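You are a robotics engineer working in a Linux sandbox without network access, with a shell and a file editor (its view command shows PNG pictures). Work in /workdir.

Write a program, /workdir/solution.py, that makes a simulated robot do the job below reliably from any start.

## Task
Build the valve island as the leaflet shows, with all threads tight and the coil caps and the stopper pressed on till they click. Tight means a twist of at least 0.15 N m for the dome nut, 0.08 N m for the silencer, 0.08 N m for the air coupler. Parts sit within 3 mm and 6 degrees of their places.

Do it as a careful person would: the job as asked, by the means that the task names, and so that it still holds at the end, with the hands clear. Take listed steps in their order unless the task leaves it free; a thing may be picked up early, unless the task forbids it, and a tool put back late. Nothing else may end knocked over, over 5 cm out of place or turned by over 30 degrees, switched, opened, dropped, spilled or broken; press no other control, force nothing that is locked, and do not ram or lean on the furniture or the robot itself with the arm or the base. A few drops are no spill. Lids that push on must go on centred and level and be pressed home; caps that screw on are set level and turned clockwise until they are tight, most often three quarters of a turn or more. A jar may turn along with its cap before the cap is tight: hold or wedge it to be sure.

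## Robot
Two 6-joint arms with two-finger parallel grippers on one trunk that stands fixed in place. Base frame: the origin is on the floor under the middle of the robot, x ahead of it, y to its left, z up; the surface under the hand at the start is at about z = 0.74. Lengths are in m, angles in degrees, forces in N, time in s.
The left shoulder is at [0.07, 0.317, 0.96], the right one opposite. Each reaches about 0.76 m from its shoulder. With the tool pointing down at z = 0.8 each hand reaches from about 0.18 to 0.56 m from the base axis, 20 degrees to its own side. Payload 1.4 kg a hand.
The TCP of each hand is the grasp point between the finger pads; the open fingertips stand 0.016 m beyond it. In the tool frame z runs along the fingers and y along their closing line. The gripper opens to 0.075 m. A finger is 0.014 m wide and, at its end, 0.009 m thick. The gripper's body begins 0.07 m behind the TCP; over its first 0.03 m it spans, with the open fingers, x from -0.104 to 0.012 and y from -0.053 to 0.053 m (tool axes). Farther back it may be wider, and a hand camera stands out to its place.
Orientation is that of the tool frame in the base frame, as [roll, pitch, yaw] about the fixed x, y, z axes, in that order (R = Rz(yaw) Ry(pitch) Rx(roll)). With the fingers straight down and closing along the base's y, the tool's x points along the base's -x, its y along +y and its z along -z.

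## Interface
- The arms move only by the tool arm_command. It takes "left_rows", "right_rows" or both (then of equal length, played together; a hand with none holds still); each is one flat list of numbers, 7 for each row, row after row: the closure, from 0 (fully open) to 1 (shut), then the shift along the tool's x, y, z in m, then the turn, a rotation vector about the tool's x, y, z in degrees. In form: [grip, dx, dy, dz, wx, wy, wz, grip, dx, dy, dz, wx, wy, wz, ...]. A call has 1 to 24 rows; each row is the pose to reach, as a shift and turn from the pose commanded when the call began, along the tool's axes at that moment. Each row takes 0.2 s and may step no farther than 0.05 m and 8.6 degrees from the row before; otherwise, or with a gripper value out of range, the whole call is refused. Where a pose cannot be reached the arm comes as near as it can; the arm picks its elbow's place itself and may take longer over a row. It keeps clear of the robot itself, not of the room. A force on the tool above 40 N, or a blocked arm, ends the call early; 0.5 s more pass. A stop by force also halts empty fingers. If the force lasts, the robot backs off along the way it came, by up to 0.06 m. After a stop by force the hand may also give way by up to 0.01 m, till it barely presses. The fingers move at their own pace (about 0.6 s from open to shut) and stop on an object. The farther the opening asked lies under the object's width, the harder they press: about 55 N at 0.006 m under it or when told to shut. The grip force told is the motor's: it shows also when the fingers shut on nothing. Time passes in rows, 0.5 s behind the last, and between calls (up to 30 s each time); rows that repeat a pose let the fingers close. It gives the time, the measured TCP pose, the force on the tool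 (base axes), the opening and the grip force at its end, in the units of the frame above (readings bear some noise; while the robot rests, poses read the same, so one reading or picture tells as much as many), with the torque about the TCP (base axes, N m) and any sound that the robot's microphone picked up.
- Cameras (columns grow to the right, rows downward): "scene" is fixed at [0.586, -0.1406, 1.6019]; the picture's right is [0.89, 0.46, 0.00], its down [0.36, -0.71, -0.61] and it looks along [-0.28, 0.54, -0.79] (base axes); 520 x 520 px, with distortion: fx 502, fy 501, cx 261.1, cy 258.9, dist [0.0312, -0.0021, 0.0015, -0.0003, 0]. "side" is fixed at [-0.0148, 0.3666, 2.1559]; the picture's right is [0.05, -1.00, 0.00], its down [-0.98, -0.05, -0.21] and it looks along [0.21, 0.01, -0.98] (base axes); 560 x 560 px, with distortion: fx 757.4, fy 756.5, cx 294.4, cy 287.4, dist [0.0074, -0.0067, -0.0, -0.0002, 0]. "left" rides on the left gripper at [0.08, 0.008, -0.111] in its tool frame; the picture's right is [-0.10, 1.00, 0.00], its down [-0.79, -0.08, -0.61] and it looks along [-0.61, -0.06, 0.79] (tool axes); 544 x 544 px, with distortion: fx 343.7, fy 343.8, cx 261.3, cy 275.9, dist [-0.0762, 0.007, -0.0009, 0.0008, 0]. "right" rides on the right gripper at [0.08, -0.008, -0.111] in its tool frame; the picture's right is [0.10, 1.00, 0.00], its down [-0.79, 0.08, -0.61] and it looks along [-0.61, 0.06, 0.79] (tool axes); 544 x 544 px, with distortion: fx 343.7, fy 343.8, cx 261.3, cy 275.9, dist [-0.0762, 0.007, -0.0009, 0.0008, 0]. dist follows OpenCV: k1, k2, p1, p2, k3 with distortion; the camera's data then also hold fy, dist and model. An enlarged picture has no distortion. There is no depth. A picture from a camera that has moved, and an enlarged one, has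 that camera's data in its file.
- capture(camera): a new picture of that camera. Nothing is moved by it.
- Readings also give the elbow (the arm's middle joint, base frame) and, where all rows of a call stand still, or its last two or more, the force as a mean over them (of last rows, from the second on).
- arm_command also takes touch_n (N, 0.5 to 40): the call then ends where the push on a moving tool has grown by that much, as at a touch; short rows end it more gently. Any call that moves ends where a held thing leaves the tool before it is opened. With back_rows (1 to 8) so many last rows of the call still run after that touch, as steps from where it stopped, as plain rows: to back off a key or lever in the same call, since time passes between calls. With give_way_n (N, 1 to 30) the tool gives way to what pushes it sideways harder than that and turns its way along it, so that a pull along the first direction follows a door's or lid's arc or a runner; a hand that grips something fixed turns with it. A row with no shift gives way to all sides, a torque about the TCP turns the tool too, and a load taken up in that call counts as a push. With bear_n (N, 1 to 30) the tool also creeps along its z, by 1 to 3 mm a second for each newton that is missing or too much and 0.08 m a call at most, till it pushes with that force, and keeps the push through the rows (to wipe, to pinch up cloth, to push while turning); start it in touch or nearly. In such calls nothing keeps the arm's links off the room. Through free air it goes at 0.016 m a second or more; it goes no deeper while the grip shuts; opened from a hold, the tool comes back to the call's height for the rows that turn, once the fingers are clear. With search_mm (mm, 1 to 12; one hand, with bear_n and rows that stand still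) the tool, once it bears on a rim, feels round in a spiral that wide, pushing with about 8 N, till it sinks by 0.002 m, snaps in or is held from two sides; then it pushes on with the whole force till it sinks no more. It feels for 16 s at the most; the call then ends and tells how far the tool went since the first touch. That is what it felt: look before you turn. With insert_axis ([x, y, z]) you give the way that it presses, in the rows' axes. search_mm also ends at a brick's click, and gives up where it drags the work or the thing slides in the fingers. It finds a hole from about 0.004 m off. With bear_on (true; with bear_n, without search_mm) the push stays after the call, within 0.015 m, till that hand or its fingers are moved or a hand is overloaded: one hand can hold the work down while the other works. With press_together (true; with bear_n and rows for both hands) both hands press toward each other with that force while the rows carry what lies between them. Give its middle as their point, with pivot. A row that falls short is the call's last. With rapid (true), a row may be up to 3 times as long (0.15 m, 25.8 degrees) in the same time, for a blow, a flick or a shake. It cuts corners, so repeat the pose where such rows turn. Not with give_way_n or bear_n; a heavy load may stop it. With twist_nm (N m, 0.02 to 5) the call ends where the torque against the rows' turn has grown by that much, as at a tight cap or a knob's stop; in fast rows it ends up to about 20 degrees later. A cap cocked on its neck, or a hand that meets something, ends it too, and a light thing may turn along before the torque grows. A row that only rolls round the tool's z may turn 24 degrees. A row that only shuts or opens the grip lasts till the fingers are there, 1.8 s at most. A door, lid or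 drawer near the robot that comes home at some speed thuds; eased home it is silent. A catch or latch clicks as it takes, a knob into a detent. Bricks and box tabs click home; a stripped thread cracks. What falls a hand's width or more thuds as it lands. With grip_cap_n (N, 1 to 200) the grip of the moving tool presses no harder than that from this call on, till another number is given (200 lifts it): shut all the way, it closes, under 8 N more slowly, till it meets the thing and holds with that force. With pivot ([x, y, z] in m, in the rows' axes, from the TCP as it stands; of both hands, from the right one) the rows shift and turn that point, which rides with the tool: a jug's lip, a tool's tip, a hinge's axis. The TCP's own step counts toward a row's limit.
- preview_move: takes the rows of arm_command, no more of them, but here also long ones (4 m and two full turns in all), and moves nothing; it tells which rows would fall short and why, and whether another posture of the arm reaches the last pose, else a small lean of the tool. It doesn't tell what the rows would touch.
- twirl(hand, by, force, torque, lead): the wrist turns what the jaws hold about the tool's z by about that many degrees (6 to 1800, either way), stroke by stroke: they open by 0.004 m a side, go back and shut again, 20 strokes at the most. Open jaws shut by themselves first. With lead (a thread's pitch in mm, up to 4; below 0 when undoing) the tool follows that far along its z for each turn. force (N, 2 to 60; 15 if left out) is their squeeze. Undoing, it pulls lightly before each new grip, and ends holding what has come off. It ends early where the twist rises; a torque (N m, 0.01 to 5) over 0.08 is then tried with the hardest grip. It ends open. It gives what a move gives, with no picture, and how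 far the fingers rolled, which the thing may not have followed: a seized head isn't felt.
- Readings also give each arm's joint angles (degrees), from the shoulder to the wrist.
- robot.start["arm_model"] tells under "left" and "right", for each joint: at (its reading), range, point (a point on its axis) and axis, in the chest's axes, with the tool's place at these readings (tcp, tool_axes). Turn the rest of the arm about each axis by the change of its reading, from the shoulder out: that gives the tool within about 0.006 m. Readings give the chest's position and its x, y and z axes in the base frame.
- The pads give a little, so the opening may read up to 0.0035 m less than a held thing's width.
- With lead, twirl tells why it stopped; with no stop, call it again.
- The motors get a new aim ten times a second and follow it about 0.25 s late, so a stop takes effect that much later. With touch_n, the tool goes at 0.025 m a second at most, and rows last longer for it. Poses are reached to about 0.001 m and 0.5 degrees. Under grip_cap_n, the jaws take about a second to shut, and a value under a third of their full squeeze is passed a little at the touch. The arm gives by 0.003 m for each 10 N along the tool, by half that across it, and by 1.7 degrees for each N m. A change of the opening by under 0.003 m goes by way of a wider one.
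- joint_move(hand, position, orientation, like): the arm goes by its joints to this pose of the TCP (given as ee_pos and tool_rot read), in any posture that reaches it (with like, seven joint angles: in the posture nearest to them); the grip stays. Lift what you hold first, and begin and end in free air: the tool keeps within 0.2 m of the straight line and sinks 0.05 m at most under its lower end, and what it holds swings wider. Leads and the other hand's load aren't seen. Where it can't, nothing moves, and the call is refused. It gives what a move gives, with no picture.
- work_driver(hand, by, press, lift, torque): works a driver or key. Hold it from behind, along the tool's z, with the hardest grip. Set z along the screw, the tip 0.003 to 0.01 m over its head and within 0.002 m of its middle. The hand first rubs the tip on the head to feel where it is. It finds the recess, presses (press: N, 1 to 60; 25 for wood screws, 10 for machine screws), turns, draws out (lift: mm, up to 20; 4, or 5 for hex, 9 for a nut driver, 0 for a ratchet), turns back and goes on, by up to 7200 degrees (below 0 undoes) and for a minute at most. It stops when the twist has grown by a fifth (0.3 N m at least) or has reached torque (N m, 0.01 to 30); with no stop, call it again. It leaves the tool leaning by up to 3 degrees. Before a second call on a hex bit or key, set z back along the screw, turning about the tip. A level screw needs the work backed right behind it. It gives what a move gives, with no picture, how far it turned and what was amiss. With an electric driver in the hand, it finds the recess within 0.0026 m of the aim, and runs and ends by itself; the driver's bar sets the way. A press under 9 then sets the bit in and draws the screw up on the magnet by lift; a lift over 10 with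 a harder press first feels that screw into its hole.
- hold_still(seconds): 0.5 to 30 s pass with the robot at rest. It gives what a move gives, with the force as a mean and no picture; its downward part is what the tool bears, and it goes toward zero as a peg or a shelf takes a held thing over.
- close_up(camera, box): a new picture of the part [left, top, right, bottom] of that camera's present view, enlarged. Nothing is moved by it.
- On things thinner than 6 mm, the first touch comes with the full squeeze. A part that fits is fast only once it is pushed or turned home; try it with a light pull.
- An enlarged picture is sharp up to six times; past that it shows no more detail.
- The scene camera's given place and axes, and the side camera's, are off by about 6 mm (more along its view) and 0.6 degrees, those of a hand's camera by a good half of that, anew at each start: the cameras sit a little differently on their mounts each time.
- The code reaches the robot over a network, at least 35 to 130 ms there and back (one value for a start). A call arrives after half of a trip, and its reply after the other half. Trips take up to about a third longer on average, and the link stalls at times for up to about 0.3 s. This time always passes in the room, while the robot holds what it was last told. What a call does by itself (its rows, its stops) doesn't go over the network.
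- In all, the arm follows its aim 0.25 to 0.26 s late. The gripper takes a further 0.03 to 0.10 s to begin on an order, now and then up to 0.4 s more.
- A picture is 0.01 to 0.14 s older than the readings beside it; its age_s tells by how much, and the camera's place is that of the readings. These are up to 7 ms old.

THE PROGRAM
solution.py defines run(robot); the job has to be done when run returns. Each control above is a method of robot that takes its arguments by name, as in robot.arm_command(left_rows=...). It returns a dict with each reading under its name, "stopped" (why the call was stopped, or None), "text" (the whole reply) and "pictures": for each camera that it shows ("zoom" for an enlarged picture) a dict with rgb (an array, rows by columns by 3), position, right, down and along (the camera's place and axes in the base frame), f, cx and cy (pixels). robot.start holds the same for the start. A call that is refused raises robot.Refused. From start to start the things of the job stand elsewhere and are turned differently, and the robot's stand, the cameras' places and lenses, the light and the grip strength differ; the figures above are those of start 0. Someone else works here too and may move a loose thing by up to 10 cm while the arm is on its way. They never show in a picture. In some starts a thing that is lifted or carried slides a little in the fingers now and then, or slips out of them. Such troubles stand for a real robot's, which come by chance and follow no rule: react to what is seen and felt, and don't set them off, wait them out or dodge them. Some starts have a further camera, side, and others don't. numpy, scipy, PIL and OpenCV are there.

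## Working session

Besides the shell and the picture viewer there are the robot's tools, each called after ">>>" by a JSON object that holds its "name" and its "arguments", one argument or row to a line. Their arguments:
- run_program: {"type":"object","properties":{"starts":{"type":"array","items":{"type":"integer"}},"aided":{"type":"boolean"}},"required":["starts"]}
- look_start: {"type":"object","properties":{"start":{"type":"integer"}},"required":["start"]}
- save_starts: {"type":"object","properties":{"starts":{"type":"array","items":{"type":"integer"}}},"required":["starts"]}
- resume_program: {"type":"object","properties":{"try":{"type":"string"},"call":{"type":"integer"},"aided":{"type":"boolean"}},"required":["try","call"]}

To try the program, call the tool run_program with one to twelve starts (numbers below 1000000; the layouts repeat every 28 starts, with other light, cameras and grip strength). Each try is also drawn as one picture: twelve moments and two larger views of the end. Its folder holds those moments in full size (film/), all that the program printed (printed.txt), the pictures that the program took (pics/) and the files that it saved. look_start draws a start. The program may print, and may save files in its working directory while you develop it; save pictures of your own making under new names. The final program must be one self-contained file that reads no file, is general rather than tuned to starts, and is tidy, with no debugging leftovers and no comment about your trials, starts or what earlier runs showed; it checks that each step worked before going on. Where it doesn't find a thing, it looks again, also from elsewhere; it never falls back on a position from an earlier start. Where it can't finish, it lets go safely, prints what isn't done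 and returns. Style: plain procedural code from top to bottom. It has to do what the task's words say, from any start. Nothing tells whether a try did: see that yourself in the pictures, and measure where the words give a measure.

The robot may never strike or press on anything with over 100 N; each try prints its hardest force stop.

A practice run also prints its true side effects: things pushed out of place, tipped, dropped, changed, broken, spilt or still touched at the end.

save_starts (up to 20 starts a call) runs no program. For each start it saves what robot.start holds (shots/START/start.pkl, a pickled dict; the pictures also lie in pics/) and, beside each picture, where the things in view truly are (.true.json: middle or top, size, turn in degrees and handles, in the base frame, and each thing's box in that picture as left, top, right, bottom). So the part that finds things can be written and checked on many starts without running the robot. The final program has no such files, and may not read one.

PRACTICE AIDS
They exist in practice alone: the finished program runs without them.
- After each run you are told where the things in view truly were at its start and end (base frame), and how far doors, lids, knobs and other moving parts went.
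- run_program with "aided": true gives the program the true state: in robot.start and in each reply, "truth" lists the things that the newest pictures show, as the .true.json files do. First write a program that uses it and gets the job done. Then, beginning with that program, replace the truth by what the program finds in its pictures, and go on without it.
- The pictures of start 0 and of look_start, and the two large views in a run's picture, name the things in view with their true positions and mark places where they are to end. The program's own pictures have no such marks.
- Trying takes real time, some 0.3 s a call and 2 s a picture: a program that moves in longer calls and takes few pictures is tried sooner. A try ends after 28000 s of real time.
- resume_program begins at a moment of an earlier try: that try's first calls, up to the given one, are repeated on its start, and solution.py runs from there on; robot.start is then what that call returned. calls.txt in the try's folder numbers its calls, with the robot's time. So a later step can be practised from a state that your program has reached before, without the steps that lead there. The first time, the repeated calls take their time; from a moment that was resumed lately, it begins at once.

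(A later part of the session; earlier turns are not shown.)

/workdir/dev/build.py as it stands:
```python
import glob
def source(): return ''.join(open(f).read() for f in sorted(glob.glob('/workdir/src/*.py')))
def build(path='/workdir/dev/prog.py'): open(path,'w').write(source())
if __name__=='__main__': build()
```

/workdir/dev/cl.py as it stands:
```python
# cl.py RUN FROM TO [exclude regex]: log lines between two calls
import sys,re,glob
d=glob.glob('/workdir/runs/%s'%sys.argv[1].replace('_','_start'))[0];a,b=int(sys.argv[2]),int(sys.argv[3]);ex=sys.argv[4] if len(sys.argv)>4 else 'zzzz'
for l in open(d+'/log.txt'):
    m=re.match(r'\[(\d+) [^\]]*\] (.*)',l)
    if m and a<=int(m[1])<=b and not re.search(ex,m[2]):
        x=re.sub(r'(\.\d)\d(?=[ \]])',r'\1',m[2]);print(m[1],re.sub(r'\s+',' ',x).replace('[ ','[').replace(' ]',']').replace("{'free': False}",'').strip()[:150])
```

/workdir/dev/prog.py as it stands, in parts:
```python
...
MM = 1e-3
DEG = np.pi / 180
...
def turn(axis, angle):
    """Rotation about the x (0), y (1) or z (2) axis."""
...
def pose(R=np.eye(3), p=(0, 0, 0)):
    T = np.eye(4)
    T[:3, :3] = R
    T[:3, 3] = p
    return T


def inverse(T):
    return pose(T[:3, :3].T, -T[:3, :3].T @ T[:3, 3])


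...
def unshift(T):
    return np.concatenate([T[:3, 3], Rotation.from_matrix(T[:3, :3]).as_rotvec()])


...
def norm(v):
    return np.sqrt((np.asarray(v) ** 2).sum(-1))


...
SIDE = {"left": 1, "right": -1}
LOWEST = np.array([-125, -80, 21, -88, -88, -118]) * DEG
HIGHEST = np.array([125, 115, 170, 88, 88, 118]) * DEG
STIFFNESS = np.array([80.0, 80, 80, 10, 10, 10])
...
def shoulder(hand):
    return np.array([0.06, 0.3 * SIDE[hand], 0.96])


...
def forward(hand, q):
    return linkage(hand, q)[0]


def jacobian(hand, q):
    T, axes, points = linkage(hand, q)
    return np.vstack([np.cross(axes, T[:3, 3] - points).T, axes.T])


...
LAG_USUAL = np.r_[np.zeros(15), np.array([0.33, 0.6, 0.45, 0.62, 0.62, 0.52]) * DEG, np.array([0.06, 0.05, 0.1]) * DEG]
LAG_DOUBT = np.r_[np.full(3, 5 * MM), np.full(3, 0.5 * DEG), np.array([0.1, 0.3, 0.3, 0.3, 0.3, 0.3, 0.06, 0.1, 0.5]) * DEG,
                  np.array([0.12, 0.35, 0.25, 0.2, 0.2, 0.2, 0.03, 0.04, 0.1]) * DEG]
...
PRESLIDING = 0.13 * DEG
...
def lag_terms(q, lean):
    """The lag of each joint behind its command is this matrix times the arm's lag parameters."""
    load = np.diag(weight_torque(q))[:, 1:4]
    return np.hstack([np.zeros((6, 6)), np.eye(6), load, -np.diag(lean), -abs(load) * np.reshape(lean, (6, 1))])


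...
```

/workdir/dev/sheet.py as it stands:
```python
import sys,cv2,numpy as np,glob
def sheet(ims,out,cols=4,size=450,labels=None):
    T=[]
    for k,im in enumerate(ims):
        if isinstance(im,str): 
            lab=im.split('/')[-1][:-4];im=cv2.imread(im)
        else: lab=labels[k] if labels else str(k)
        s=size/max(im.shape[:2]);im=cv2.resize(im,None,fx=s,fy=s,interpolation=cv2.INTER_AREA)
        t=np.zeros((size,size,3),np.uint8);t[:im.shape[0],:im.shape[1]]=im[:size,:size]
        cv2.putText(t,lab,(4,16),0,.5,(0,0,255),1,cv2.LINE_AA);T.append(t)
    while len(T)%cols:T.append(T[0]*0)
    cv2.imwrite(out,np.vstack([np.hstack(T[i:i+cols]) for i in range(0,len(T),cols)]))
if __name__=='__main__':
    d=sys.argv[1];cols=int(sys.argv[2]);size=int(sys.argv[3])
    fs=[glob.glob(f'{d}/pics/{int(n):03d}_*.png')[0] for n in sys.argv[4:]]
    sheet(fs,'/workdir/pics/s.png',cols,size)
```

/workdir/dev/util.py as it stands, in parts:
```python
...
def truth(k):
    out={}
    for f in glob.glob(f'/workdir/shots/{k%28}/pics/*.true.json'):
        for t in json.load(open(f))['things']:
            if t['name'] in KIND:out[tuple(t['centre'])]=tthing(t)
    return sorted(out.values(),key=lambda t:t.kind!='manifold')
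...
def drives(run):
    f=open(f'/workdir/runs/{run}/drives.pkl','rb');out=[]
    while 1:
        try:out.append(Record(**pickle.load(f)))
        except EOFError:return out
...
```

```bash
cd /workdir; sed -n 384,388p runs/029_start39/calls.txt | cut -c1-400; python dev/cl.py 029_39 380 404; python dev/cl.py 029_39 514 523
```

```text
384 693.7 s capture
385 694.0 s close_up
386 698.6 s arm_command
387 704.0 s arm_command
388 704.9 s arm_command
380 shut nut from 34.0 to 8.7 (10.0) site in tool [1.5 0.1 13.8]
381 STOP arm_command stopped in row 16 (right hand): the torque grew by the amount asked; the commanded pose is now the measured one
381 drive right 18 {'twist_nm': 0.2175} err [-1.1 1.8 -0.6] dq [0.8 0.3 -0.4 0.2 -0.1 4.8] F [1.3 1.9 1.6] Mz 0.0 w 8.6 z 82.8
381 turned 35 total 2432 twist 0.2 True off [-0.1 1.0 -0.3] [-0.0 -0.0] F [1.3 1.9 1.6] M [-0.1 -0.0 0.0] w 8.6
383 drive right 4 err [-3.9 -0.4 -10.8] dq [0.3 0.8 1.0 -0.9 -0.1 -0.0] F [-0.2 0.3 -0.5] Mz 0.0 w 25.9 z 97.5
384 measure 153 work OK q 0.8 sup 663 strain 2.6 moved [-2.4 0.3 -0.5] [-0.0 0.0 0.3]
385 measure 154 nut OK q 0.8 sup 94 strain 1.9 moved [0.0 -0.5 0.1] [-1.5 0.3 2.9]
385 CHECK nut [-0.2 0.2 0.5] [1.4 0.4 2.9] manifold [-8.7 -21.9 -2.6]
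385 DONE nut
385 WORK nut [80. -12.]
385 plan nut right cost 8.6 w 10 tilt 40 relay askew 0 nut [713. -340. -0.] up [-0. 0. 1.]
386 STOP arm_command stopped in row 18 (right hand): the force on the tool passed its limit at 40 N (the readings are from after the stop); the commanded 
386 MISHAP RuntimeError('stopped in row 18 (right hand): the force on the tool passed its limit at 40 N (the readings are from after the stop); the comman
386 RECOVER
388 drive right 25 err [2.0 -2.6 21.8] dq [2.7 0.6 -5.5 4.2 -3.7 -1.4] F [0.4 -1.2 0.9] Mz 0.0 w 34.0 z 285.6
397 STOCK 2 None gone [] new ['nut [713. -340. -0.] up [-0. 0. 1.]'] missing {}
397 WORK nut [80. -12.]
397 plan nut right cost 10.2 w 9 tilt 42 relay askew 0 nut [713. -340. -0.] up [-0. 0. 1.]
399 drive right 31 err [-1.1 9.9 -9.6] dq [0.9 0.7 0.5 -0.7 -0.7 -1.2] F [2.5 0.7 -1.] Mz 0.0 w 34.1 z 41.1
400 measure 155 nut OK q 0.6 sup 231 strain 24.2 moved [17.9 -4.9 2.6] [-0.0 -0.4 -0.1]
400 WORK nut [80. -12.]
400 plan nut right cost 10.2 w 9 tilt 52 relay askew 0 nut [729. -343. 0.] up [-0. 0. 1.]
401 STOP arm_command stopped in row 8 (right hand): the force on the tool passed its limit at 40 N (the readings are from after the stop); the commanded p
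401 MISHAP RuntimeError('stopped in row 8 (right hand): the force on the tool passed its limit at 40 N (the readings are from after the stop); the command
401 RECOVER
402 drive right 4 err [-0.1 5.7 4.9] dq [0.8 -2.5 4.2 -2.6 -1.4 -1.0] F [-9.2 0.1 -1.1] Mz -0.0 w 34.1 z 74.1
404 drive right 24 err [-1.6 11.6 -8.5] dq [-2.4 -2.5 4.2 -1.5 3.1 2.1] F [-0.2 -1.8 1.3] Mz 0.0 w 34.1 z 255.1 T
516 STOCK 11 None gone [] new ['nut [713. -340. -0.] up [-0. 0. 1.]'] missing {}
516 WORK nut [80. -12.]
516 plan nut right cost 18.2 w 10 tilt 25 relay askew 25 nut [713. -340. -0.] up [-0. 0. 1.]
518 drive right 33 err [10.3 -32.5 1.9] dq [-2.8 4.8 -9.5 4.3 0.1 2.3] F [-4.9 -0.7 3.8] Mz 0.0 w 34.7 z 51.5
519 measure 166 nut FAIL q 0.0 sup 1 strain -1.0 moved [0. 0. 0.] [0. 0. 0.]
520 STOCK 12 right gone [] new ['nut [769. -326. 7.] up [0. 0.9 0.2]'] missing {}
520 WORK nut [80. -12.]
520 plan nut right cost 12.1 w 10 tilt 52 relay askew 0 nut [769. -326. 7.] up [0. 0.9 0.2]
521 STOP arm_command stopped in row 3 (right hand): the force on the tool passed its limit at 40 N (the readings are from after the stop); the commanded p
521 MISHAP RuntimeError('stopped in row 3 (right hand): the force on the tool passed its limit at 40 N (the readings are from after the stop); the command
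521 RECOVER
522 drive right 4 err [-8.4 -31.2 -9.8] dq [-3.0 1.3 -1.4 2.6 0.3 3.6] F [3.4 -0.4 -0.4] Mz -0.0 w 22.2 z 55.7
```

View /workdir/runs/029_start39/film/10_807s.png

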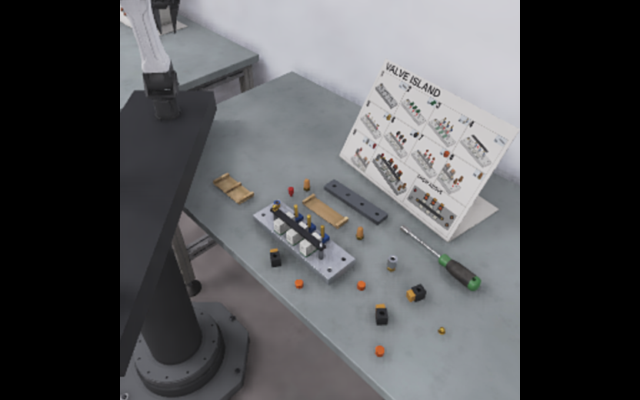

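```bash
cd /workdir; grep -h "out of reach" runs/029*/texts.txt runs/028*/texts.txt | cut -c1-330 | sed 's/[0-9.]\+/N/g' | sort | uniq -c; grep -h "out of reach" runs/029*/texts.txt | head -4; awk '$1==63 && $2=="arm_command"{p=1;print;next} /^[0-9]+ [a-z_]+ \{/{p=0} p' runs/029_start31/texts.txt | grep -v "^left\|chest" | cut -c1-420; python dev/cl.py 029_31 58 66; cat dev/lag1.py | head -50
```

```text
      1 left hand out of reach, approached as far as the arm can: row N (row N: the arm can't take that pose from this posture; short by N m and N degrees)
      3 right hand out of reach, approached as far as the arm can: row N (row N: the arm can't take that pose from this posture; short by N m and N degrees)
      3 right hand out of reach, approached as far as the arm can: row N (row N: the arm is stretched; short by N m and N degrees)
right hand out of reach, approached as far as the arm can: row 7 (row 7: the arm can't take that pose from this posture; short by 0.011 m and 2.0 degrees)
left hand out of reach, approached as far as the arm can: row 15 (row 15: the arm can't take that pose from this posture; short by 0.011 m and 2.0 degrees)
right hand out of reach, approached as far as the arm can: row 10 (row 10: the arm is stretched; short by 0.023 m and 2.0 degrees)
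right hand out of reach, approached as far as the arm can: row 9 (row 9: the arm is stretched; short by 0.012 m and 1.0 degrees)
63 arm_command {'right_rows': 1, 'grip_cap_n': 20.0} 
 clock: 103.0
right_ee_pos: [0.3336, -0.2093, 0.7567]
right_tool_rot: [179.2, -3.6, -84.6]
right_ft_force: [-0.9, 0.5, 3.1]
right_mean force: [-0.61, 1.13, 6.91]
right_moment: [0.06, 0.08, -0.02]
right_gripper_width: 0.0273
right_gripper_force: 0.5
right_joint angles: [28.0, 29.6, 0.0, 124.8, 27.8, 92.8, -67.3]
right_elbow: [0.191, -0.2285, 1.1891]
right joints allow a turn about the tool's z of: [200.0, -50.0]
stops so far: 1, the hardest at 40 N
stopped in row 1 (right hand): the force on the tool passed its limit at 40 N (the readings are from after the stop); the commanded pose is now the measured one
58 drive right 32 err [-7.8 -2.9 -8.8] dq [0.2 0.3 2.3 -2.3 -0.1 0.0] F [-0.1 -0.1 1.1] Mz 0.0 w 33.2 z 42.2 T
59 measure 19 gasket OK q 0.8 sup 129 strain 1.7 moved [-2.0 -4.4 0.3] [-0.2 0.0 0.4]
60 drive right 5 err [2.6 0.7 -0.2] dq [-0.0 0.0 -0.1 -0.5 -0.1 0.0] F [-1. -0.3 0.9] Mz 0.0 w 33.2 z 27.6
61 measure 20 gasket OK q 0.7 sup 260 strain 0.7 moved [0.5 0.1 0.0] [-0.0 -0.1 -0.0]
62 drive right 5 err [1.4 -1.6 3.1] dq [-0.1 -0.4 -0.2 0.6 -0.4 0.2] F [-0.3 0.3 5.7] Mz 0.0 w 33.2 z 16.2
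63 STOP arm_command stopped in row 1 (right hand): the force on the tool passed its limit at 40 N (the readings are from after the stop); the commanded p
63 shut gasket from 33.2 to 27.3 (24.0) site in tool [-2.0 1.4 14.6]
64 drive right 4 err [1.8 -0.2 4.6] dq [-0.1 -0.6 -0.4 0.7 -0.0 0.0] F [-0.6 -0.3 -0.6] Mz -0.0 w 23.2 z 56.2
65 measure 21 gasket OK q 0.7 sup 192 strain 0.5 moved [0.0 0.1 -0.1] [-0.6 -0.1 -0.0]
66 drive right 21 err [4.3 -0.4 8.0] dq [-0.3 -0.6 -1. 0.9 0.2 0.4] F [-0.8 -1.9 0.3] Mz 0.0 w 23.2 z 82.9
from util import *
def pre(d):
    q,lean=d.q0,d.lean0
    for r,push in d.rows:
        step=r-q;q,lean=r,np.clip(lean+step/PRESLIDING,-1,1)
    c=q-lag_terms(q,lean)@d.lag0
    if push.any():c=c+jacobian(d.hand,q).T@push/STIFFNESS
    return forward(d.hand,np.clip(c,LOWEST-[0,0,6*DEG,0,0,0],HIGHEST))
DATA=[]
for run in [os.path.basename(d) for d in sorted(glob.glob('/workdir/runs/02[0-3]_*')+glob.glob('/workdir/runs/015*'))]:
    D=drives(run)
    for d in D:
        d.goal=pre(d);d.delta=inverse(d.aim0)@d.goal;d.Ji=np.linalg.pinv(jacobian(d.hand,d.q1),0.01)
    DATA.append(D)
def replay(P):
    errs=[]
    for D in DATA:
        arms={}
        for d in D:
            hand=d.hand
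            if hand not in arms:arms[hand]=Record(aim=d.aim0,lag=LAG_USUAL.copy(),doubt=np.diag(LAG_DOUBT)**2,lean=np.zeros(6),run=np.zeros(6),last=d.aim0)
            a=arms[hand]
            if not np.allclose(a.last,d.aim0):a.aim=d.aim0;a.doubt[:6,:6]+=AIM_LOST;a.lean=np.zeros(6)
            a.last=d.aim1
            q,lean,run=d.q0,a.lean,a.run*P['acc']
            for r,push in d.rows:
                step=r-q;run=np.where(step*lean>=0,run,0)+abs(step);q,lean=r,np.clip(lean+step/PRESLIDING,-1,1)
            goal=a.aim@d.delta;carry=np.eye(len(a.lag));carry[:3,3:6]=np.cross((goal-a.aim)[:3,3],np.eye(3));a.doubt=carry@a.doubt@carry.T
            dist=norm((goal-a.aim)[:3,3]);a.aim=goal;travel=norm(q-d.q0)
            if np.allclose(d.aim1,forward(hand,d.q1),atol=1e-7):a.aim=d.aim1;a.doubt[:6,:6]+=AIM_LOST;a.lean=np.zeros(6);a.run=np.zeros(6);continue
            if d.extra>1.15:a.doubt[:3,:3]+=np.eye(3)*(P['t0']*MM+min(P['t1']*dist,.01))**2
            a.doubt+=np.diag(np.r_[np.full(3,P['an']*MM),np.zeros(3),np.full(6,P['pn']*DEG*np.sqrt(travel+.02)),np.zeros(12)])**2
            free=d.opt.get('free',True) and not d.opt.get('twist_nm') and not push.any()
            command=backward(hand,a.aim);friction=-lag_terms(d.q1,np.ones(6))[:,15:]@a.lag[15:]
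            A=lag_terms(d.q1,lean);A[:,:6]=d.Ji;gap=d.q1-command-A@a.lag
            if len(d.rows)<=7 and norm(d.F)<2.2 and d.opt.get('free',True) and not d.opt and (forward(hand,q)-forward(hand,d.q0))[2,3]<0 and dist<.035:errs.append(np.r_[(jacobian(hand,d.q1)@gap)[:3]/MM,gap*lean/DEG,getattr(a,"n",0),(a.lean*lean).min(),d.extra>1.15,d.load>0,norm((goal[:3,3]-shoulder(hand))[:2]),getattr(a,"T",0),np.arccos(-goal[2,2])/DEG])
            a.n=len(d.rows);a.T=d.extra>1.15;free=free and d.F[2]<P['F']
            noise=d.Ji@np.diag(np.r_[.5*MM,.5*MM,.75*MM,[.15*DEG]*3]*P['cn'])**2@d.Ji.T+np.diag(P['jn']*DEG+friction*np.exp(-run/(P['re']*DEG)))**2
            if free and gap@np.linalg.solve(A@a.doubt@A.T+noise,gap)>P['out']:
                free=(abs(d.q1-command-lag_terms(d.q1,np.zeros(6))@a.lag)>friction+.5*DEG).any();a.doubt[:3,:3]+=AIM_LOST[:3,:3]*free
            if free:
                gain=a.doubt@A.T@np.linalg.inv(A@a.doubt@A.T+noise);a.lag=a.lag+gain@gap;a.doubt=a.doubt-gain@A@a.doubt
                a.aim=pose(shift(a.lag[:6])[:3,:3]@a.aim[:3,:3],a.aim[:3,3]+a.lag[:3]);a.lag[:6]=0
            bias=lag_terms(d.q1,np.zeros(6))@a.lag;felt=np.clip((backward(hand,a.aim)+bias-d.q1)/np.maximum(friction,.1*DEG),-1,1)
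            a.lean=np.where(run>P['tr']*DEG,lean,felt) if free else felt;a.run=run*free
    return np.array(errs)
def score(P):
    e=replay(P);return np.minimum(norm(e[:,:2]),3).mean(),len(e),1.48*np.median(abs(e[:,:3]),0),(norm(e[:,:2])>2).mean()
if __name__=='__main__':
    P=dict(acc=0,t0=10,t1=0,an=.2,pn=.12,F=99,cn=0,jn=.13,re=.7,out=30,tr=1.5);print('old',score(P))
```

```bash
cd /workdir; cat > dev/lag2.py <<'E'
from util import *
def pre(d):
    q,lean=d.q0,d.lean0
    for r,push in d.rows:
        step=r-q;q,lean=r,np.clip(lean+step/PRESLIDING,-1,1)
    c=q-lag_terms(q,lean)@d.lag0
    if push.any():c=c+jacobian(d.hand,q).T@push/STIFFNESS
    d.lean=lean;d.cmd=np.clip(c,LOWEST-[0,0,6*DEG,0,0,0],HIGHEST)
    return forward(d.hand,d.cmd)
if __name__=='__main__':
  for run in sys.argv[1:]:
    last={}
    for d in drives(run):
        g=pre(d);lost=d.hand in last and not np.allclose(last[d.hand],d.aim0);last[d.hand]=d.aim1
        if min(d.q1[2],d.rows[-1][0][2])<48*DEG or d.q0[2]<48*DEG:
            est=forward(d.hand,d.q1-lag_terms(d.q1,d.lean)@d.lag0);h=turn(2,d.q1[0])
            print('%4d %s n%2d %s%s q0 %.0f want %.0f cmd %.0f got %.0f'%(d.t0,d.hand[0],len(d.rows),'L' if lost else ' ','T' if d.extra>1.15 else ' ',d.q0[2]/DEG,d.rows[-1][0][2]/DEG,d.cmd[2]/DEG,d.q1[2]/DEG),'aim err',np.round((est-g)[:3,3]@h/MM,1),np.round(unshift(est@inverse(g))[3:]@h/DEG,1),'learnt',np.round((d.aim1-g)[:3,3]@h/MM,1),'F',np.round(d.F@h,0),'bias',np.round(d.lag0[7:10]/DEG,1),'fr',np.round(d.lag0[16:19]/DEG,1))
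E
OMP_NUM_THREADS=1 python dev/lag2.py 029_start31 | head -64
```

```text
   6 l n34    q0 101 want 40 cmd 40 got 39 aim err [ 6.5 -2.3 -0.8] [ 0.2 -1.  -0.2] learnt [ 1.3 -1.5 -0.6] F [-3. -1.  0.] bias [ 0. -0.  0.] fr [0.6 0.5 0.6]
  15 l n18    q0 39 want 79 cmd 80 got 80 aim err [-2.6 -0.2 -2.4] [ 0.1  0.5 -0.1] learnt [-0.9  0.2 -0.4] F [ 3.  0. -1.] bias [ 0.2 -0.2 -0.2] fr [0.7 0.2 0.6]
  19 l n 7    q0 80 want 45 cmd 45 got 46 aim err [-4.6 -0.7 -0.9] [-0.2  0.7 -0.2] learnt [-0.2  0.2  0.3] F [-0. -1.  0.] bias [ 0.1 -0.1 -0.2] fr [0.6 0.1 0.6]
  21 l n 8    q0 46 want 31 cmd 31 got 32 aim err [ 0.5  0.5 -1.5] [-0.1 -0.2 -0.1] learnt [-0.1  0.1 -0.1] F [-3. -1. -2.] bias [0.1 0.  0. ] fr [0.7 0.2 0.3]
  24 l n30    q0 32 want 73 cmd 73 got 73 aim err [-0.2 -0.6  0.8] [-0.3  0.  -0.2] learnt [-0.1  0.1  0. ] F [ 3. -0. -0.] bias [ 0.1  0.1 -0. ] fr [0.7 0.2 0.3]
 122 l n18    q0 100 want 35 cmd 34 got 38 aim err [-3.2 -0.3  3.6] [ 0.4 -0.1  0.1] learnt [-1.1  0.3 -0.7] F [4. 1. 0.] bias [ 0.1  0.6 -0.7] fr [0.8 0.4 0.5]
 126 l n 7    q0 38 want 39 cmd 39 got 41 aim err [-4.2 -2.  -6.3] [0.3 0.6 0.1] learnt [-2.6 -2.1 -2.6] F [-1. -0. -0.] bias [-0.1  0.5 -0.1] fr [0.7 0.5 0.5]
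 129 l n 4    q0 41 want 41 cmd 41 got 40 aim err [3.4 0.5 5.9] [-0.2 -0.7  0. ] learnt [0. 0. 0.] F [2. 0. 3.] bias [-0.1  0.5 -0.1] fr [0.8 0.5 0.5]
 130 l n 3    q0 40 want 39 cmd 37 got 37 aim err [ 3.8 -0.2 15.9] [ 0.  -1.4 -0.1] learnt [ 1.1 -1.5  5.1] F [-2.  0. -1.] bias [-0.1  0.5 -0.1] fr [0.8 0.5 0.5]
 132 l n 7    q0 37 want 40 cmd 40 got 42 aim err [-0.4  3.9 -2.4] [ 0.1 -0.1  0. ] learnt [-0.3  3.3 -2. ] F [-3.  0.  1.] bias [-0.1  0.5 -0. ] fr [1.  0.5 0.5]
 134 l n 5    q0 42 want 43 cmd 43 got 43 aim err [ 3.9 -0.1  6. ] [-0.1 -1.1 -0.1] learnt [ 0. -0.  0.] F [1. 0. 3.] bias [-0.1  0.5 -0.1] fr [1.  0.5 0.5]
 135 l n 3    q0 43 want 41 cmd 40 got 40 aim err [ 1.4 -0.3  3.7] [-0.  -0.2 -0.1] learnt [ 0.4 -0.   0.7] F [-1. -0. -2.] bias [-0.1  0.5 -0.1] fr [1.  0.5 0.5]
 137 l n 7    q0 40 want 41 cmd 41 got 42 aim err [-0.4 -0.1  1.9] [-0.1 -0.3 -0.1] learnt [-0.4  0.2  0.1] F [ 0. -1.  0.] bias [-0.1  0.5 -0.1] fr [1.1 0.5 0.5]
 139 l n 5    q0 42 want 43 cmd 43 got 43 aim err [ 0.6 -0.6  5. ] [-0.2 -0.2 -0.2] learnt [-0. -0.  0.] F [-4. -0.  2.] bias [-0.1  0.5 -0.1] fr [1.1 0.5 0.5]
 140 l n 3    q0 43 want 42 cmd 41 got 39 aim err [5.6 0.1 6.6] [ 0.  -1.1 -0.1] learnt [ 3.5 -1.5 -0.3] F [5. 0. 1.] bias [-0.1  0.5 -0.1] fr [1.1 0.5 0.5]
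 142 l n 7    q0 39 want 42 cmd 42 got 46 aim err [-5.7  0.9 -6.2] [ 0.1  0.4 -0.1] learnt [-4.4  1.2 -3.1] F [-5. -0. -1.] bias [-0.1  0.5 -0.1] fr [1.2 0.6 0.5]
 144 l n 5    q0 46 want 41 cmd 41 got 39 aim err [ 3.8 -0.7  6.2] [ 0.2 -0.5 -0.1] learnt [-0. -0.  0.] F [-1.  1.  1.] bias [-0.1  0.5 -0.1] fr [1.2 0.6 0.5]
 145 l n 3    q0 39 want 37 cmd 36 got 35 aim err [ 3.  -0.7  8.9] [-0.3 -0.8 -0.2] learnt [ 0.8 -0.   1.5] F [-0.  0.  0.] bias [-0.1  0.5 -0.1] fr [1.2 0.6 0.5]
 147 l n 7    q0 35 want 36 cmd 36 got 36 aim err [-2.  -1.7 -8. ] [-0.1  0.6 -0. ] learnt [-0.1 -0.7 -0.6] F [ 3. -1.  1.] bias [-0.1  0.5 -0.1] fr [1.2 0.6 0.5]
 149 l n 4    q0 36 want 35 cmd 35 got 34 aim err [ 0.7 -0.   4.4] [-0.  -0.1  0.1] learnt [-0. -0.  0.] F [-0. -0.  2.] bias [-0.1  0.5 -0.1] fr [1.3 0.6 0.5]
 150 l n 3    q0 34 want 32 cmd 31 got 33 aim err [-2.4 -0.6  2.4] [ 0.   0.3 -0.1] learnt [-0.7  0.1  0.7] F [ 2. -1. -1.] bias [-0.1  0.5 -0.1] fr [1.3 0.6 0.5]
 151 l n 7    q0 33 want 30 cmd 30 got 29 aim err [ 0.7  1.3 -0.1] [ 0.  -0.1 -0. ] learnt [ 0.2  0.4 -0. ] F [ 3.  0. -1.] bias [-0.1  0.5 -0.1] fr [1.3 0.6 0.5]
 153 l n 4    q0 29 want 31 cmd 31 got 32 aim err [-0.1 -0.8  0.8] [-0.4 -0.1 -0.3] learnt [ 0.  0. -0.] F [-3. -0.  0.] bias [-0.1  0.5 -0.1] fr [1.3 0.6 0.5]
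 155 l n 5    q0 32 want 32 cmd 32 got 31 aim err [13.2 -2.8 19.3] [-0.6 -3.4 -0.3] learnt [0. 0. 0.] F [-5.  0.  4.] bias [-0.1  0.5 -0.1] fr [1.3 0.6 0.5]
 156 l n 4    q0 31 want 31 cmd 31 got 32 aim err [-0.2 -0.  -0. ] [-0. -0.  0.] learnt [0. 0. 0.] F [3. 0. 2.] bias [-0.1  0.5 -0.1] fr [1.3 0.6 0.5]
 159 l n 4    q0 32 want 27 cmd 26 got 25 aim err [ 4.3 -0.8  4.1] [ 0.3 -1.  -0. ] learnt [ 1.9 -1.4 -3.7] F [ 0. -1.  0.] bias [-0.1  0.5 -0.1] fr [1.3 0.6 0.5]
 160 l n23    q0 25 want 88 cmd 88 got 87 aim err [5.8 0.5 1.5] [-0.5 -0.6  0.1] learnt [2.5 1.4 0.5] F [0. 1. 0.] bias [-0.1  0.5 -0.1] fr [1.2 0.6 0.5]
 193 r n 4 L  q0 17 want 0 cmd 15 got 22 aim err [-1.4 -0.2 -9.3] [-0.1  0.5  0.4] learnt [ 5.5  1.1 -2.6] F [ 0. -0. -0.] bias [ 0.  -0.3  0.2] fr [0.1 0.2 0.3]
 195 r n30    q0 22 want 102 cmd 98 got 99 aim err [10.8 -5.  -3.8] [-0.1  2.   0.3] learnt [12.4 -4.9 -1.3] F [1. 1. 1.] bias [ 0.2  3.3 -3.9] fr [0.3 0.1 0.3]
 202 r n38    q0 99 want 33 cmd 29 got 28 aim err [ 5.6 -5.2  6.2] [-0.8 -0.9 -0.7] learnt [ 3.5 -2.1  3.9] F [-4. -0.  0.] bias [ 0.3  3.5 -3.7] fr [0.3 0.1 0.2]
 211 r n 6    q0 28 want 32 cmd 28 got 30 aim err [ 0.4 -0.1 -8. ] [-0.1  0.5 -0.3] learnt [ 1.6  0.2 -5.7] F [-1.  0.  0.] bias [ 0.5  3.3 -4. ] fr [0.3 0.1 0.2]
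 213 r n 4    q0 30 want 35 cmd 30 got 33 aim err [ 3.4 -0.7  3.8] [ 0.1 -0.6 -0.3] learnt [-0.  0.  0.] F [-1. -1.  6.] bias [ 0.6  3.3 -4. ] fr [0.3 0.1 0.2]
 217 r n 4    q0 33 want 28 cmd 21 got 30 aim err [ -1.4   0.6 -12.3] [0.1 0.7 0. ] learnt [-7.1 -0.2 -8.5] F [ 4. -0. -0.] bias [ 0.6  3.3 -4. ] fr [0.3 0.1 0.2]
 219 r n19    q0 30 want 110 cmd 104 got 103 aim err [22.1  5.5 16.7] [ 0.2 -0.9 -0.1] learnt [20.7  5.  14.5] F [0. 1. 1.] bias [ 0.2  4.8 -4.9] fr [ 0.3 -0.   0.2]
 232 r n25  T q0 112 want 29 cmd 23 got 44 aim err [-8.  11.4 13. ] [-0.2 -1.4  0. ] learnt [13.1  5.7 39.4] F [-2.  0. -0.] bias [ 0.   4.6 -5. ] fr [0.3 0.  0.2]
 239 r n 9    q0 44 want 35 cmd 17 got 56 aim err [-14.3   1.1 -21.8] [0.4 1.6 0.9] learnt [-0. -0.  0.] F [-5.  0.  4.] bias [ -5.9  18.1 -13.7] fr [-0.5  1.2 -1.6]
 242 r n 7    q0 56 want 36 cmd 19 got 55 aim err [-16.7   2.4 -10.3] [0.5 2.1 1. ] learnt [ 0. -0.  0.] F [-6.  1.  8.] bias [ -5.9  18.1 -13.7] fr [-0.5  1.2 -1.6]
 275 l n16 L  q0 17 want 89 cmd 89 got 93 aim err [-12.3  22.2  -1.2] [1.5 0.1 3.1] learnt [-11.5  22.   -1.1] F [-1. -1. -0.] bias [-0.2  0.2 -0.2] fr [1.1 0.6 0.4]
 306 l n19    q0 89 want 34 cmd 35 got 31 aim err [2.1 1.6 4.5] [ 0.1 -0.  -0.2] learnt [1.8 0.4 2.8] F [-0.  1. -1.] bias [-0.2  0.1 -0.1] fr [1.1 0.7 0.5]
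 311 l n 5    q0 31 want 37 cmd 38 got 37 aim err [-2.3  0.2 -5.7] [-0.   1.  -0.1] learnt [-0.3  0.  -2.3] F [ 4. -1.  0.] bias [-0.2  0.2 -0.4] fr [1.1 0.7 0.5]
 313 l n 4    q0 37 want 40 cmd 40 got 39 aim err [ 0.7 -0.7  1.5] [ 0.2 -0.1 -0.1] learnt [-0.  0.  0.] F [-1.  1. -0.] bias [-0.1  0.3 -0.2] fr [1.1 0.7 0.5]
 315 l n 4    q0 39 want 40 cmd 41 got 40 aim err [10.5  0.6 15.1] [ 0.6 -2.7  0.2] learnt [0. 0. 0.] F [-3.  1.  3.] bias [-0.1  0.3 -0.2] fr [1.1 0.7 0.5]
 316 l n 4    q0 40 want 39 cmd 39 got 38 aim err [1.1 1.4 9.1] [ 0.  -0.3  0.2] learnt [0. 0. 0.] F [-2.  0. -1.] bias [-0.1  0.3 -0.2] fr [1.1 0.7 0.5]
 318 l n 5    q0 38 want 26 cmd 25 got 20 aim err [ 3.4 -0.1  7.3] [-0.1 -0.8 -0.1] learnt [2.3 2.  4.8] F [-1.  1. -0.] bias [-0.1  0.3 -0.2] fr [1.1 0.7 0.5]
 320 l n17    q0 20 want 55 cmd 56 got 56 aim err [-2.2 -2.9  1.2] [-0.3  0.2 -0.1] learnt [-1.2 -1.8  1.7] F [-1. -1.  1.] bias [-0.2  0.2 -0.3] fr [1.  0.7 0.5]
 357 r n 4 L  q0 14 want 0 cmd 15 got 20 aim err [46.7 -1.1 46.4] [  1.1 -13.3   1.9] learnt [-0.  0.  0.] F [5. 2. 6.] bias [ -5.4  18.4 -13.6] fr [-0.5  1.2 -1.5]
 359 r n33    q0 20 want 102 cmd 81 got 79 aim err [ 8.1 -2.5 64.2] [-1.2 -4.5 -0.3] learnt [12.  -2.2 69.2] F [1. 0. 1.] bias [ -5.4  18.4 -13.6] fr [-0.5  1.2 -1.5]
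 376 r n29 L  q0 17 want 102 cmd 81 got 74 aim err [12.2 -1.7 76.4] [-2.4 -5.9  0.2] learnt [25.7 -1.9 83.8] F [ 2. -0.  1.] bias [ -5.4  18.4 -13.6] fr [-0.5  1.2 -1.5]
 417 r n31    q0 101 want 43 cmd 22 got 27 aim err [10.7  4.1 -8.4] [ 0.7 -1.9 -0.1] learnt [67.5 15.  78.3] F [-2. -0.  0.] bias [ -5.4  18.4 -13.3] fr [-0.5  1.3 -1.2]
 425 r n 4 L  q0 44 want 40 cmd 35 got 32 aim err [-19.2   3.2   5.6] [ 1.7  6.  -0.2] learnt [-17.6   1.4   4.9] F [-0.  0.  1.] bias [-2.2  5.1 -9.8] fr [-0.1  1.1 -1.2]
 427 r n25    q0 32 want 102 cmd 95 got 106 aim err [-14.8   2.3 -26.7] [ 5.7  8.3 -0.6] learnt [ -5.4  -2.8 -20.2] F [ 1. -0.  1.] bias [-2.1  5.1 -9.6] fr [-0.1  1.1 -1.2]
 491 l n 6    q0 52 want 47 cmd 46 got 48 aim err [-2.   2.1  3.9] [-0. -0. -0.] learnt [-1.9  1.7  3.5] F [ 2.  0. -1.] bias [-0.1  0.1 -0.8] fr [0.5 0.6 0.5]
 493 l n30    q0 48 want 102 cmd 102 got 104 aim err [ -0.8  -0.  -16.1] [1.5 3.3 0.2] learnt [ 9.3 -4.  -4.7] F [ 2. -0.  1.] bias [-0.2  0.1 -0.8] fr [0.5 0.6 0.5]
 509 r n 8    q0 49 want 52 cmd 44 got 47 aim err [ 0.3 -1.2 -4.9] [-0.1  1.3  0.1] learnt [ 3.7 -1.5 -0.2] F [-3.  0.  0.] bias [ 0.7  5.8 -7.1] fr [-0.4  1.  -1.2]
 511 r n 4  T q0 47 want 53 cmd 45 got 50 aim err [5.2 3.9 1.6] [-0.2 -0.4  0.2] learnt [ 3.7  2.4 -1.1] F [ 1. -1.  0.] bias [ 0.7  5.9 -6.9] fr [-0.3  1.1 -1.2]
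 537 r n22    q0 138 want 40 cmd 34 got 51 aim err [-22.4  -3.    9.3] [ 0.   2.3 -0.3] learnt [-10.9  -1.7  12.6] F [-4.  0.  1.] bias [ 0.6  5.9 -7. ] fr [-0.5  1.  -1.2]
 542 r n 9    q0 51 want 32 cmd 26 got 37 aim err [-3.8  0.4 -2.2] [ 0.   0.2 -0. ] learnt [-1.6  0.4  1.2] F [-5.  0.  0.] bias [ 0.6  5.9 -6.9] fr [-0.5  1.  -1.1]
 545 r n 6    q0 37 want 22 cmd 16 got 29 aim err [-4.6  0.2  7.4] [0.4 0.5 0.3] learnt [-0.  0. -0.] F [-7. -1.  5.] bias [ 0.7  5.9 -6.9] fr [-0.5  1.  -1.2]
 546 r n 4    q0 29 want 41 cmd 33 got 42 aim err [ 1.3 -1.2  2.8] [ 0.1 -0.8  0. ] learnt [-0.4 -0.6 -0.9] F [ 3. -0. -0.] bias [ 0.7  5.9 -6.9] fr [-0.5  1.  -1.2]
 548 r n25    q0 42 want 102 cmd 94 got 101 aim err [ 9.4 -2.6  5.2] [ 0.8 -2.7 -0.1] learnt [ 5.6 -3.8 -0.7] F [ 2. -0.  2.] bias [ 0.7  5.8 -7. ] fr [-0.5  0.9 -1.2]
 554 r n32    q0 101 want 47 cmd 42 got 43 aim err [ -8.7   4.4 -11.5] [-0.1  3.8 -0.1] learnt [ 2.5 -2.2  0.6] F [-2.  0.  1.] bias [-0.   5.4 -7.6] fr [-0.5  0.9 -1.1]
 562 r n 6    q0 43 want 42 cmd 36 got 39 aim err [-1.3  0.5 -0.2] [-0.3  0.8  0.1] learnt [ 0.9 -0.2  1.9] F [-4. -0.  1.] bias [ 0.4  6.2 -7. ] fr [-0.4  0.8 -1. ]
 564 r n 5    q0 39 want 39 cmd 33 got 37 aim err [ 8.5  1.2 14.1] [ 0.1 -2.   0. ] learnt [ 0. -0.  0.] F [-6.  0.  3.] bias [ 0.4  6.3 -6.9] fr [-0.4  0.8 -1. ]
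 566 r n 4    q0 37 want 44 cmd 36 got 42 aim err [11.7 -1.1  7.3] [-0.5 -3.1 -0.1] learnt [ 4.   2.9 -2.4] F [ 4. -0. -2.] bias [ 0.4  6.3 -6.9] fr [-0.4  0.8 -1. ]Exception ignored on flushing sys.stdout:
BrokenPipeError: [Errno 32] Broken pipe
```

```bash
cd /workdir; python dev/cl.py 029_35 0 36 | cut -c1-120; python dev/cl.py 029_44 0 36 | cut -c1-120 | head -24; cat > dev/t.py <<'E'
from util import *
L=[]
for r in ('029_start35','029_start43','029_start44','029_start52'):
    L+=[d.lag1[6:] for d in drives(r)]
L=np.array(L)/DEG
print(np.percentile(L,[0.5,50,99.5],axis=0));print(LAG_USUAL[6:]/DEG);print(LAG_DOUBT[6:]/DEG)
for k in range(28):
    t=truth(k);m=t[0].pose
    print(k,np.round(m[:2,3],2),'%.0f'%(np.arctan2(m[1,0],m[0,0])/DEG),np.round([norm((m[:3,3]-shoulder(h))[:2]) for h in SIDE],2),'worst',[np.round(max(norm((x.pose[:3,3]-shoulder(h))[:2]) for x in t),2) for h in SIDE],np.round(max(min(norm((x.pose[:3,3]-shoulder(h))[:2]) for h in SIDE) for x in t),2))
E
OMP_NUM_THREADS=1 python dev/t.py | sed 's/np.float64//g'
```

```text
1 drive left 13 err [-0.9 -0.4 0.0] dq [0. 0.1 -0.1 0.2 0.1 -0.9] F [0.1 0.7 1.3] Mz -0.0 w 74.9 z 268.3
2 drive right 21 err [-1.4 0.6 0.4] dq [0.2 0. -0.1 0.2 -1. -0.7] F [0.4 -2.1 1.4] Mz -0.0 w 75.1 z 268.8
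12 drive left 14 err [1.8 1.4 -0.7] dq [0.2 0.6 -0.7 0.2 -0.1 0.3] F [-2.9 -0.7 -1.1] Mz 0.0 w 60.2 z 211.3 T
13 measure 1 fingers FAIL q 0.3 sup 47 strain -1.0 moved [0. 0. 0.] [0. 0. 0.]
14 measure 2 work OK q 0.7 sup 504 strain 2.1 moved [-10.5 -21.7 1.7] [-1.1 -0.1 1.8]
15 drive left 17 err [1.6 1.2 0.0] dq [0.3 0.0 0.0 -0.6 -0.0 -0.3] F [0.7 -0.4 -0.2] Mz -0.0 w 74.8 z 151.4 T
16 measure 3 fingers OK q 0.5 sup 77 strain 2.4 moved [2.9 1.6 -1.7] [-0.0 0.2 -0.0]
17 measure 4 work OK q 0.7 sup 527 strain 2.4 moved [0.7 3.3 1.1] [1.3 -1.1 -0.3]
18 drive left 12 err [-2.4 1.1 2.2] dq [0.3 -0.3 -0.2 0.8 0.1 0.0] F [-1.1 -2.2 -0.3] Mz 0.0 w 60.1 z 146.0
19 measure 5 fingers OK q 0.4 sup 75 strain 0.6 moved [-0.1 -0.0 0.1] [-0. 0.0 0.0]
20 measure 6 work OK q 0.7 sup 544 strain 3.8 moved [-5.3 0.4 0.6] [0.1 0.4 0.0]
22 drive left 26 err [1.2 0.8 3.4] dq [-0.1 -0.7 -0.1 0.3 0.2 0.6] F [1. 1.2 0.7] Mz -0.0 w 75.2 z 119.4
23 measure 7 work OK q 0.7 sup 489 strain 2.1 moved [-0.3 -0.1 0.3] [-0.1 -0.0 -0.2]
24 drive left 8 err [4.0 -0.6 7.3] dq [-0.1 -0.5 -1.0 0.5 0.1 0.2] F [-0.7 0.4 -0.2] Mz -0.0 w 60.2 z 173.3 T
25 measure 8 work OK q 0.7 sup 476 strain 1.8 moved [1.4 -0.1 -1.0] [-0.0 -0.2 -0.0]
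26 drive left 13 err [0.8 -3.0 -1.4] dq [-0.3 0.1 0.4 -0.2 -0.2 0.0] F [0.1 -1.3 1.] Mz -0.0 w 75.2 z 155.2
27 measure 9 work OK q 0.7 sup 451 strain 1.6 moved [-2.0 -0.0 -0.1] [0.0 0.3 0.0]
28 drive left 7 err [-5.9 -0.3 1.3] dq [1.3 0. -0.3 0.2 -0.2 -1.1] F [0.6 -0.2 -1.9] Mz 0.0 w 75.2 z 269.5 T
34 STOCK 1 None gone [] new 22 missing {'coil': 1}
35 drive left 16 err [-0.4 1.8 -2.3] dq [0.2 0.1 0.2 -0.2 0.1 -0.0] F [-2.3 -1.1 -1.1] Mz -0.0 w 75.2 z 162.4 T
36 STOCK 2 left gone [] new ['coil [397. 61. -0.] up [0. 0. 1.]'] missing {}
36 OPENED
36 WORK gasket [-46. -12.]
36 plan gasket left cost 6.8 w 48 tilt 35 gasket [627. 508. -0.] up [-0. 0. 1.]
1 drive left 13 err [0.9 0.8 7.4] dq [-0.2 0. -1.7 1.3 0.1 0.5] F [-0.4 -0.4 -0.7] Mz -0.0 w 75.2 z 275.3
2 drive right 23 err [-4.4 2.1 -0.5] dq [-0.3 -0.3 0.4 0. -1.1 0.1] F [-0.3 -1.4 0.5] Mz 0.0 w 75.0 z 267.8
13 drive right 38 err [1.7 0.9 1.9] dq [-0.0 -0.1 -0.0 -0.3 -0.1 0.4] F [-2.4 -3.6 -0.7] Mz -0.0 w 60.1 z 198.2
14 measure 1 fingers OK q 0.6 sup 102 strain 6.0 moved [-1.5 2.7 5.1] [-0.1 0.2 0.0]
15 measure 2 work OK q 0.7 sup 502 strain 2.9 moved [9.6 13.2 1.3] [-2.3 0.4 -0.6]
17 drive right 35 err [1.9 -1.1 2.7] dq [-0.1 0.2 -0.8 0.5 0.9 0.2] F [0.2 -1.2 0.5] Mz 0.0 w 60.1 z 269.9
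18 drive left 15 err [-1.3 -0.8 1.1] dq [-0.0 0.2 -0.3 0.7 -0.1 -0.1] F [-2.1 0.9 -1.1] Mz 0.0 w 59.9 z 213.1
19 measure 3 fingers OK q 0.4 sup 69 strain 4.7 moved [3.4 1.5 -3.7] [-0.0 0.1 -0.]
20 measure 4 work OK q 0.7 sup 452 strain 1.3 moved [8.9 20.8 -0.] [1.8 -0.5 -0.2]
21 drive left 14 err [-2.7 0.4 -6.0] dq [-0.0 -0.0 1.4 -1.1 -0.1 -0.0] F [1. 0.3 0.] Mz -0.0 w 75.0 z 166.0 T
22 measure 5 fingers OK q 0.4 sup 69 strain 1.2 moved [-0.2 -0.0 0.1] [-0. 0.1 -0.0]
23 measure 6 work OK q 0.6 sup 476 strain 2.0 moved [-1.9 0.9 -0.2] [0.5 0.0 -0.3]
24 drive left 10 err [-3.5 -2.2 -6.2] dq [-0.2 0.4 1.0 -0.8 0.2 -0.3] F [0.1 0.9 2.] Mz -0.0 w 60.2 z 121.5 T
25 measure 7 fingers OK q 0.4 sup 67 strain 0.4 moved [-0.0 -0.0 0.0] [-0.0 0.0 -0.0]
26 measure 8 work OK q 0.7 sup 457 strain 2.9 moved [-2.1 -0.1 0.8] [0.3 0.2 0.1]
28 drive left 28 err [4.6 1.1 4.9] dq [-0.2 -0.2 -0.7 0.2 0.1 0.2] F [1.2 0.1 -0.2] Mz 0.0 w 75.0 z 104.1 T
29 measure 9 work OK q 0.6 sup 553 strain 2.4 moved [0.4 -0.2 -0.0] [-0.3 -0.4 -0.1]
30 drive left 8 err [-3.3 1.4 -0.1] dq [0.0 -0.2 0.2 0.6 0.0 -0.0] F [-1. 1.2 -1.1] Mz -0.0 w 60.1 z 104.3
31 measure 10 work OK q 0.7 sup 491 strain 0.4 moved [-0.0 -0.6 -0.1] [-0.0 -0.0 0.0]
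32 drive left 14 err [-0.6 -0.8 -0.5] dq [-0.1 -0.1 0.2 -0.0 0.1 0.0] F [-0.1 -2.2 -0.9] Mz 0.0 w 74.9 z 182.9
33 measure 11 work OK q 0.6 sup 518 strain 0.6 moved [0.1 0.1 0.0] [0.0 -0.0 0.1]
34 drive left 18 err [-0.4 -0.9 0.9] dq [0.1 0.3 -0.5 0.7 -0.2 -0.9] F [0.3 0.1 -1.7] Mz 0.0 w 74.9 z 267.1
[[-0.62 -0.77 -0.95 -0.84 -0.47 -0.79 -0.03 -0.15 -0.4   0.24  0.13  0.2   0.18  0.54  0.47  0.06 -0.05  0.01]
 [ 0.24  0.09  0.22  0.02  0.01 -0.04  0.   -0.08 -0.04  0.3   0.26  0.46  0.26  0.63  0.54  0.1   0.01  0.24]
 [ 1.08  1.44  1.    0.75  0.52  0.5   0.03  0.03  0.52  0.39  0.66  0.74  0.61  0.74  0.68  0.12  0.06  0.45]]
[0.   0.   0.   0.   0.   0.   0.   0.   0.   0.33 0.6  0.45 0.62 0.62 0.52 0.06 0.05 0.1 ]
[0.1  0.3  0.3  0.3  0.3  0.3  0.06 0.1  0.5  0.12 0.35 0.25 0.2  0.2  0.2  0.03 0.04 0.1 ]
0 [0.27 0.42] -91 [0.24 0.75] worst [(0.54), (1.06)] 0.54
1 [ 0.46 -0.04] -96 [0.52 0.48] worst [(0.92), (0.81)] 0.67
2 [0.25 0.29] -92 [0.19 0.62] worst [(0.56), (1.05)] 0.56
3 [ 0.41 -0.22] -87 [0.62 0.36] worst [(0.98), (0.68)] 0.65
4 [ 0.47 -0.05] 81 [0.54 0.48] worst [(0.87), (0.8)] 0.69
5 [0.43 0.07] -135 [0.44 0.52] worst [(0.71), (0.95)] 0.67
6 [0.41 0.03] -133 [0.45 0.48] worst [(0.72), (0.82)] 0.72
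7 [0.36 0.41] -87 [0.32 0.77] worst [(0.66), (1.16)] 0.66
8 [ 0.4 -0.2] -90 [0.61 0.36] worst [(0.96), (0.71)] 0.63
9 [0.47 0.07] -89 [0.47 0.55] worst [(0.78), (0.84)] 0.71
10 [ 0.4  -0.07] -47 [0.5  0.41] worst [(0.85), (0.71)] 0.65
11 [ 0.45 -0.08] -46 [0.54 0.45] worst [(0.91), (0.73)] 0.68
12 [ 0.3 -0.2] -90 [0.56 0.26] worst [(0.89), (0.63)] 0.56
13 [ 0.41 -0.05] -51 [0.5  0.43] worst [(0.88), (0.78)] 0.68
14 [ 0.46 -0.05] -97 [0.53 0.48] worst [(0.85), (0.83)] 0.73
15 [0.34 0.33] -77 [0.28 0.69] worst [(0.63), (1.05)] 0.63
16 [0.36 0.35] -90 [0.3  0.71] worst [(0.61), (1.09)] 0.61
17 [0.43 0.07] -45 [0.43 0.52] worst [(0.77), (0.83)] 0.68
18 [0.32 0.41] -90 [0.28 0.75] worst [(0.65), (1.06)] 0.65
19 [ 0.47 -0.06] -89 [0.54 0.47] worst [(0.87), (0.76)] 0.7
20 [0.3  0.35] -90 [0.25 0.69] worst [(0.57), (1.09)] 0.57
21 [ 0.41 -0.18] -88 [0.59 0.37] worst [(0.99), (0.72)] 0.68
22 [ 0.48 -0.07] -87 [0.56 0.48] worst [(0.8), (0.82)] 0.71
23 [ 0.41 -0.05] -47 [0.5  0.43] worst [(0.82), (0.74)] 0.61
24 [0.36 0.36] -89 [0.31 0.72] worst [(0.61), (1.08)] 0.61
25 [0.48 0.06] -84 [0.48 0.55] worst [(0.73), (0.89)] 0.62
26 [0.46 0.1 ] -135 [0.45 0.57] worst [(0.72), (0.96)] 0.72
27 [0.36 0.4 ] -90 [0.31 0.76] worst [(0.67), (1.14)] 0.67
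```

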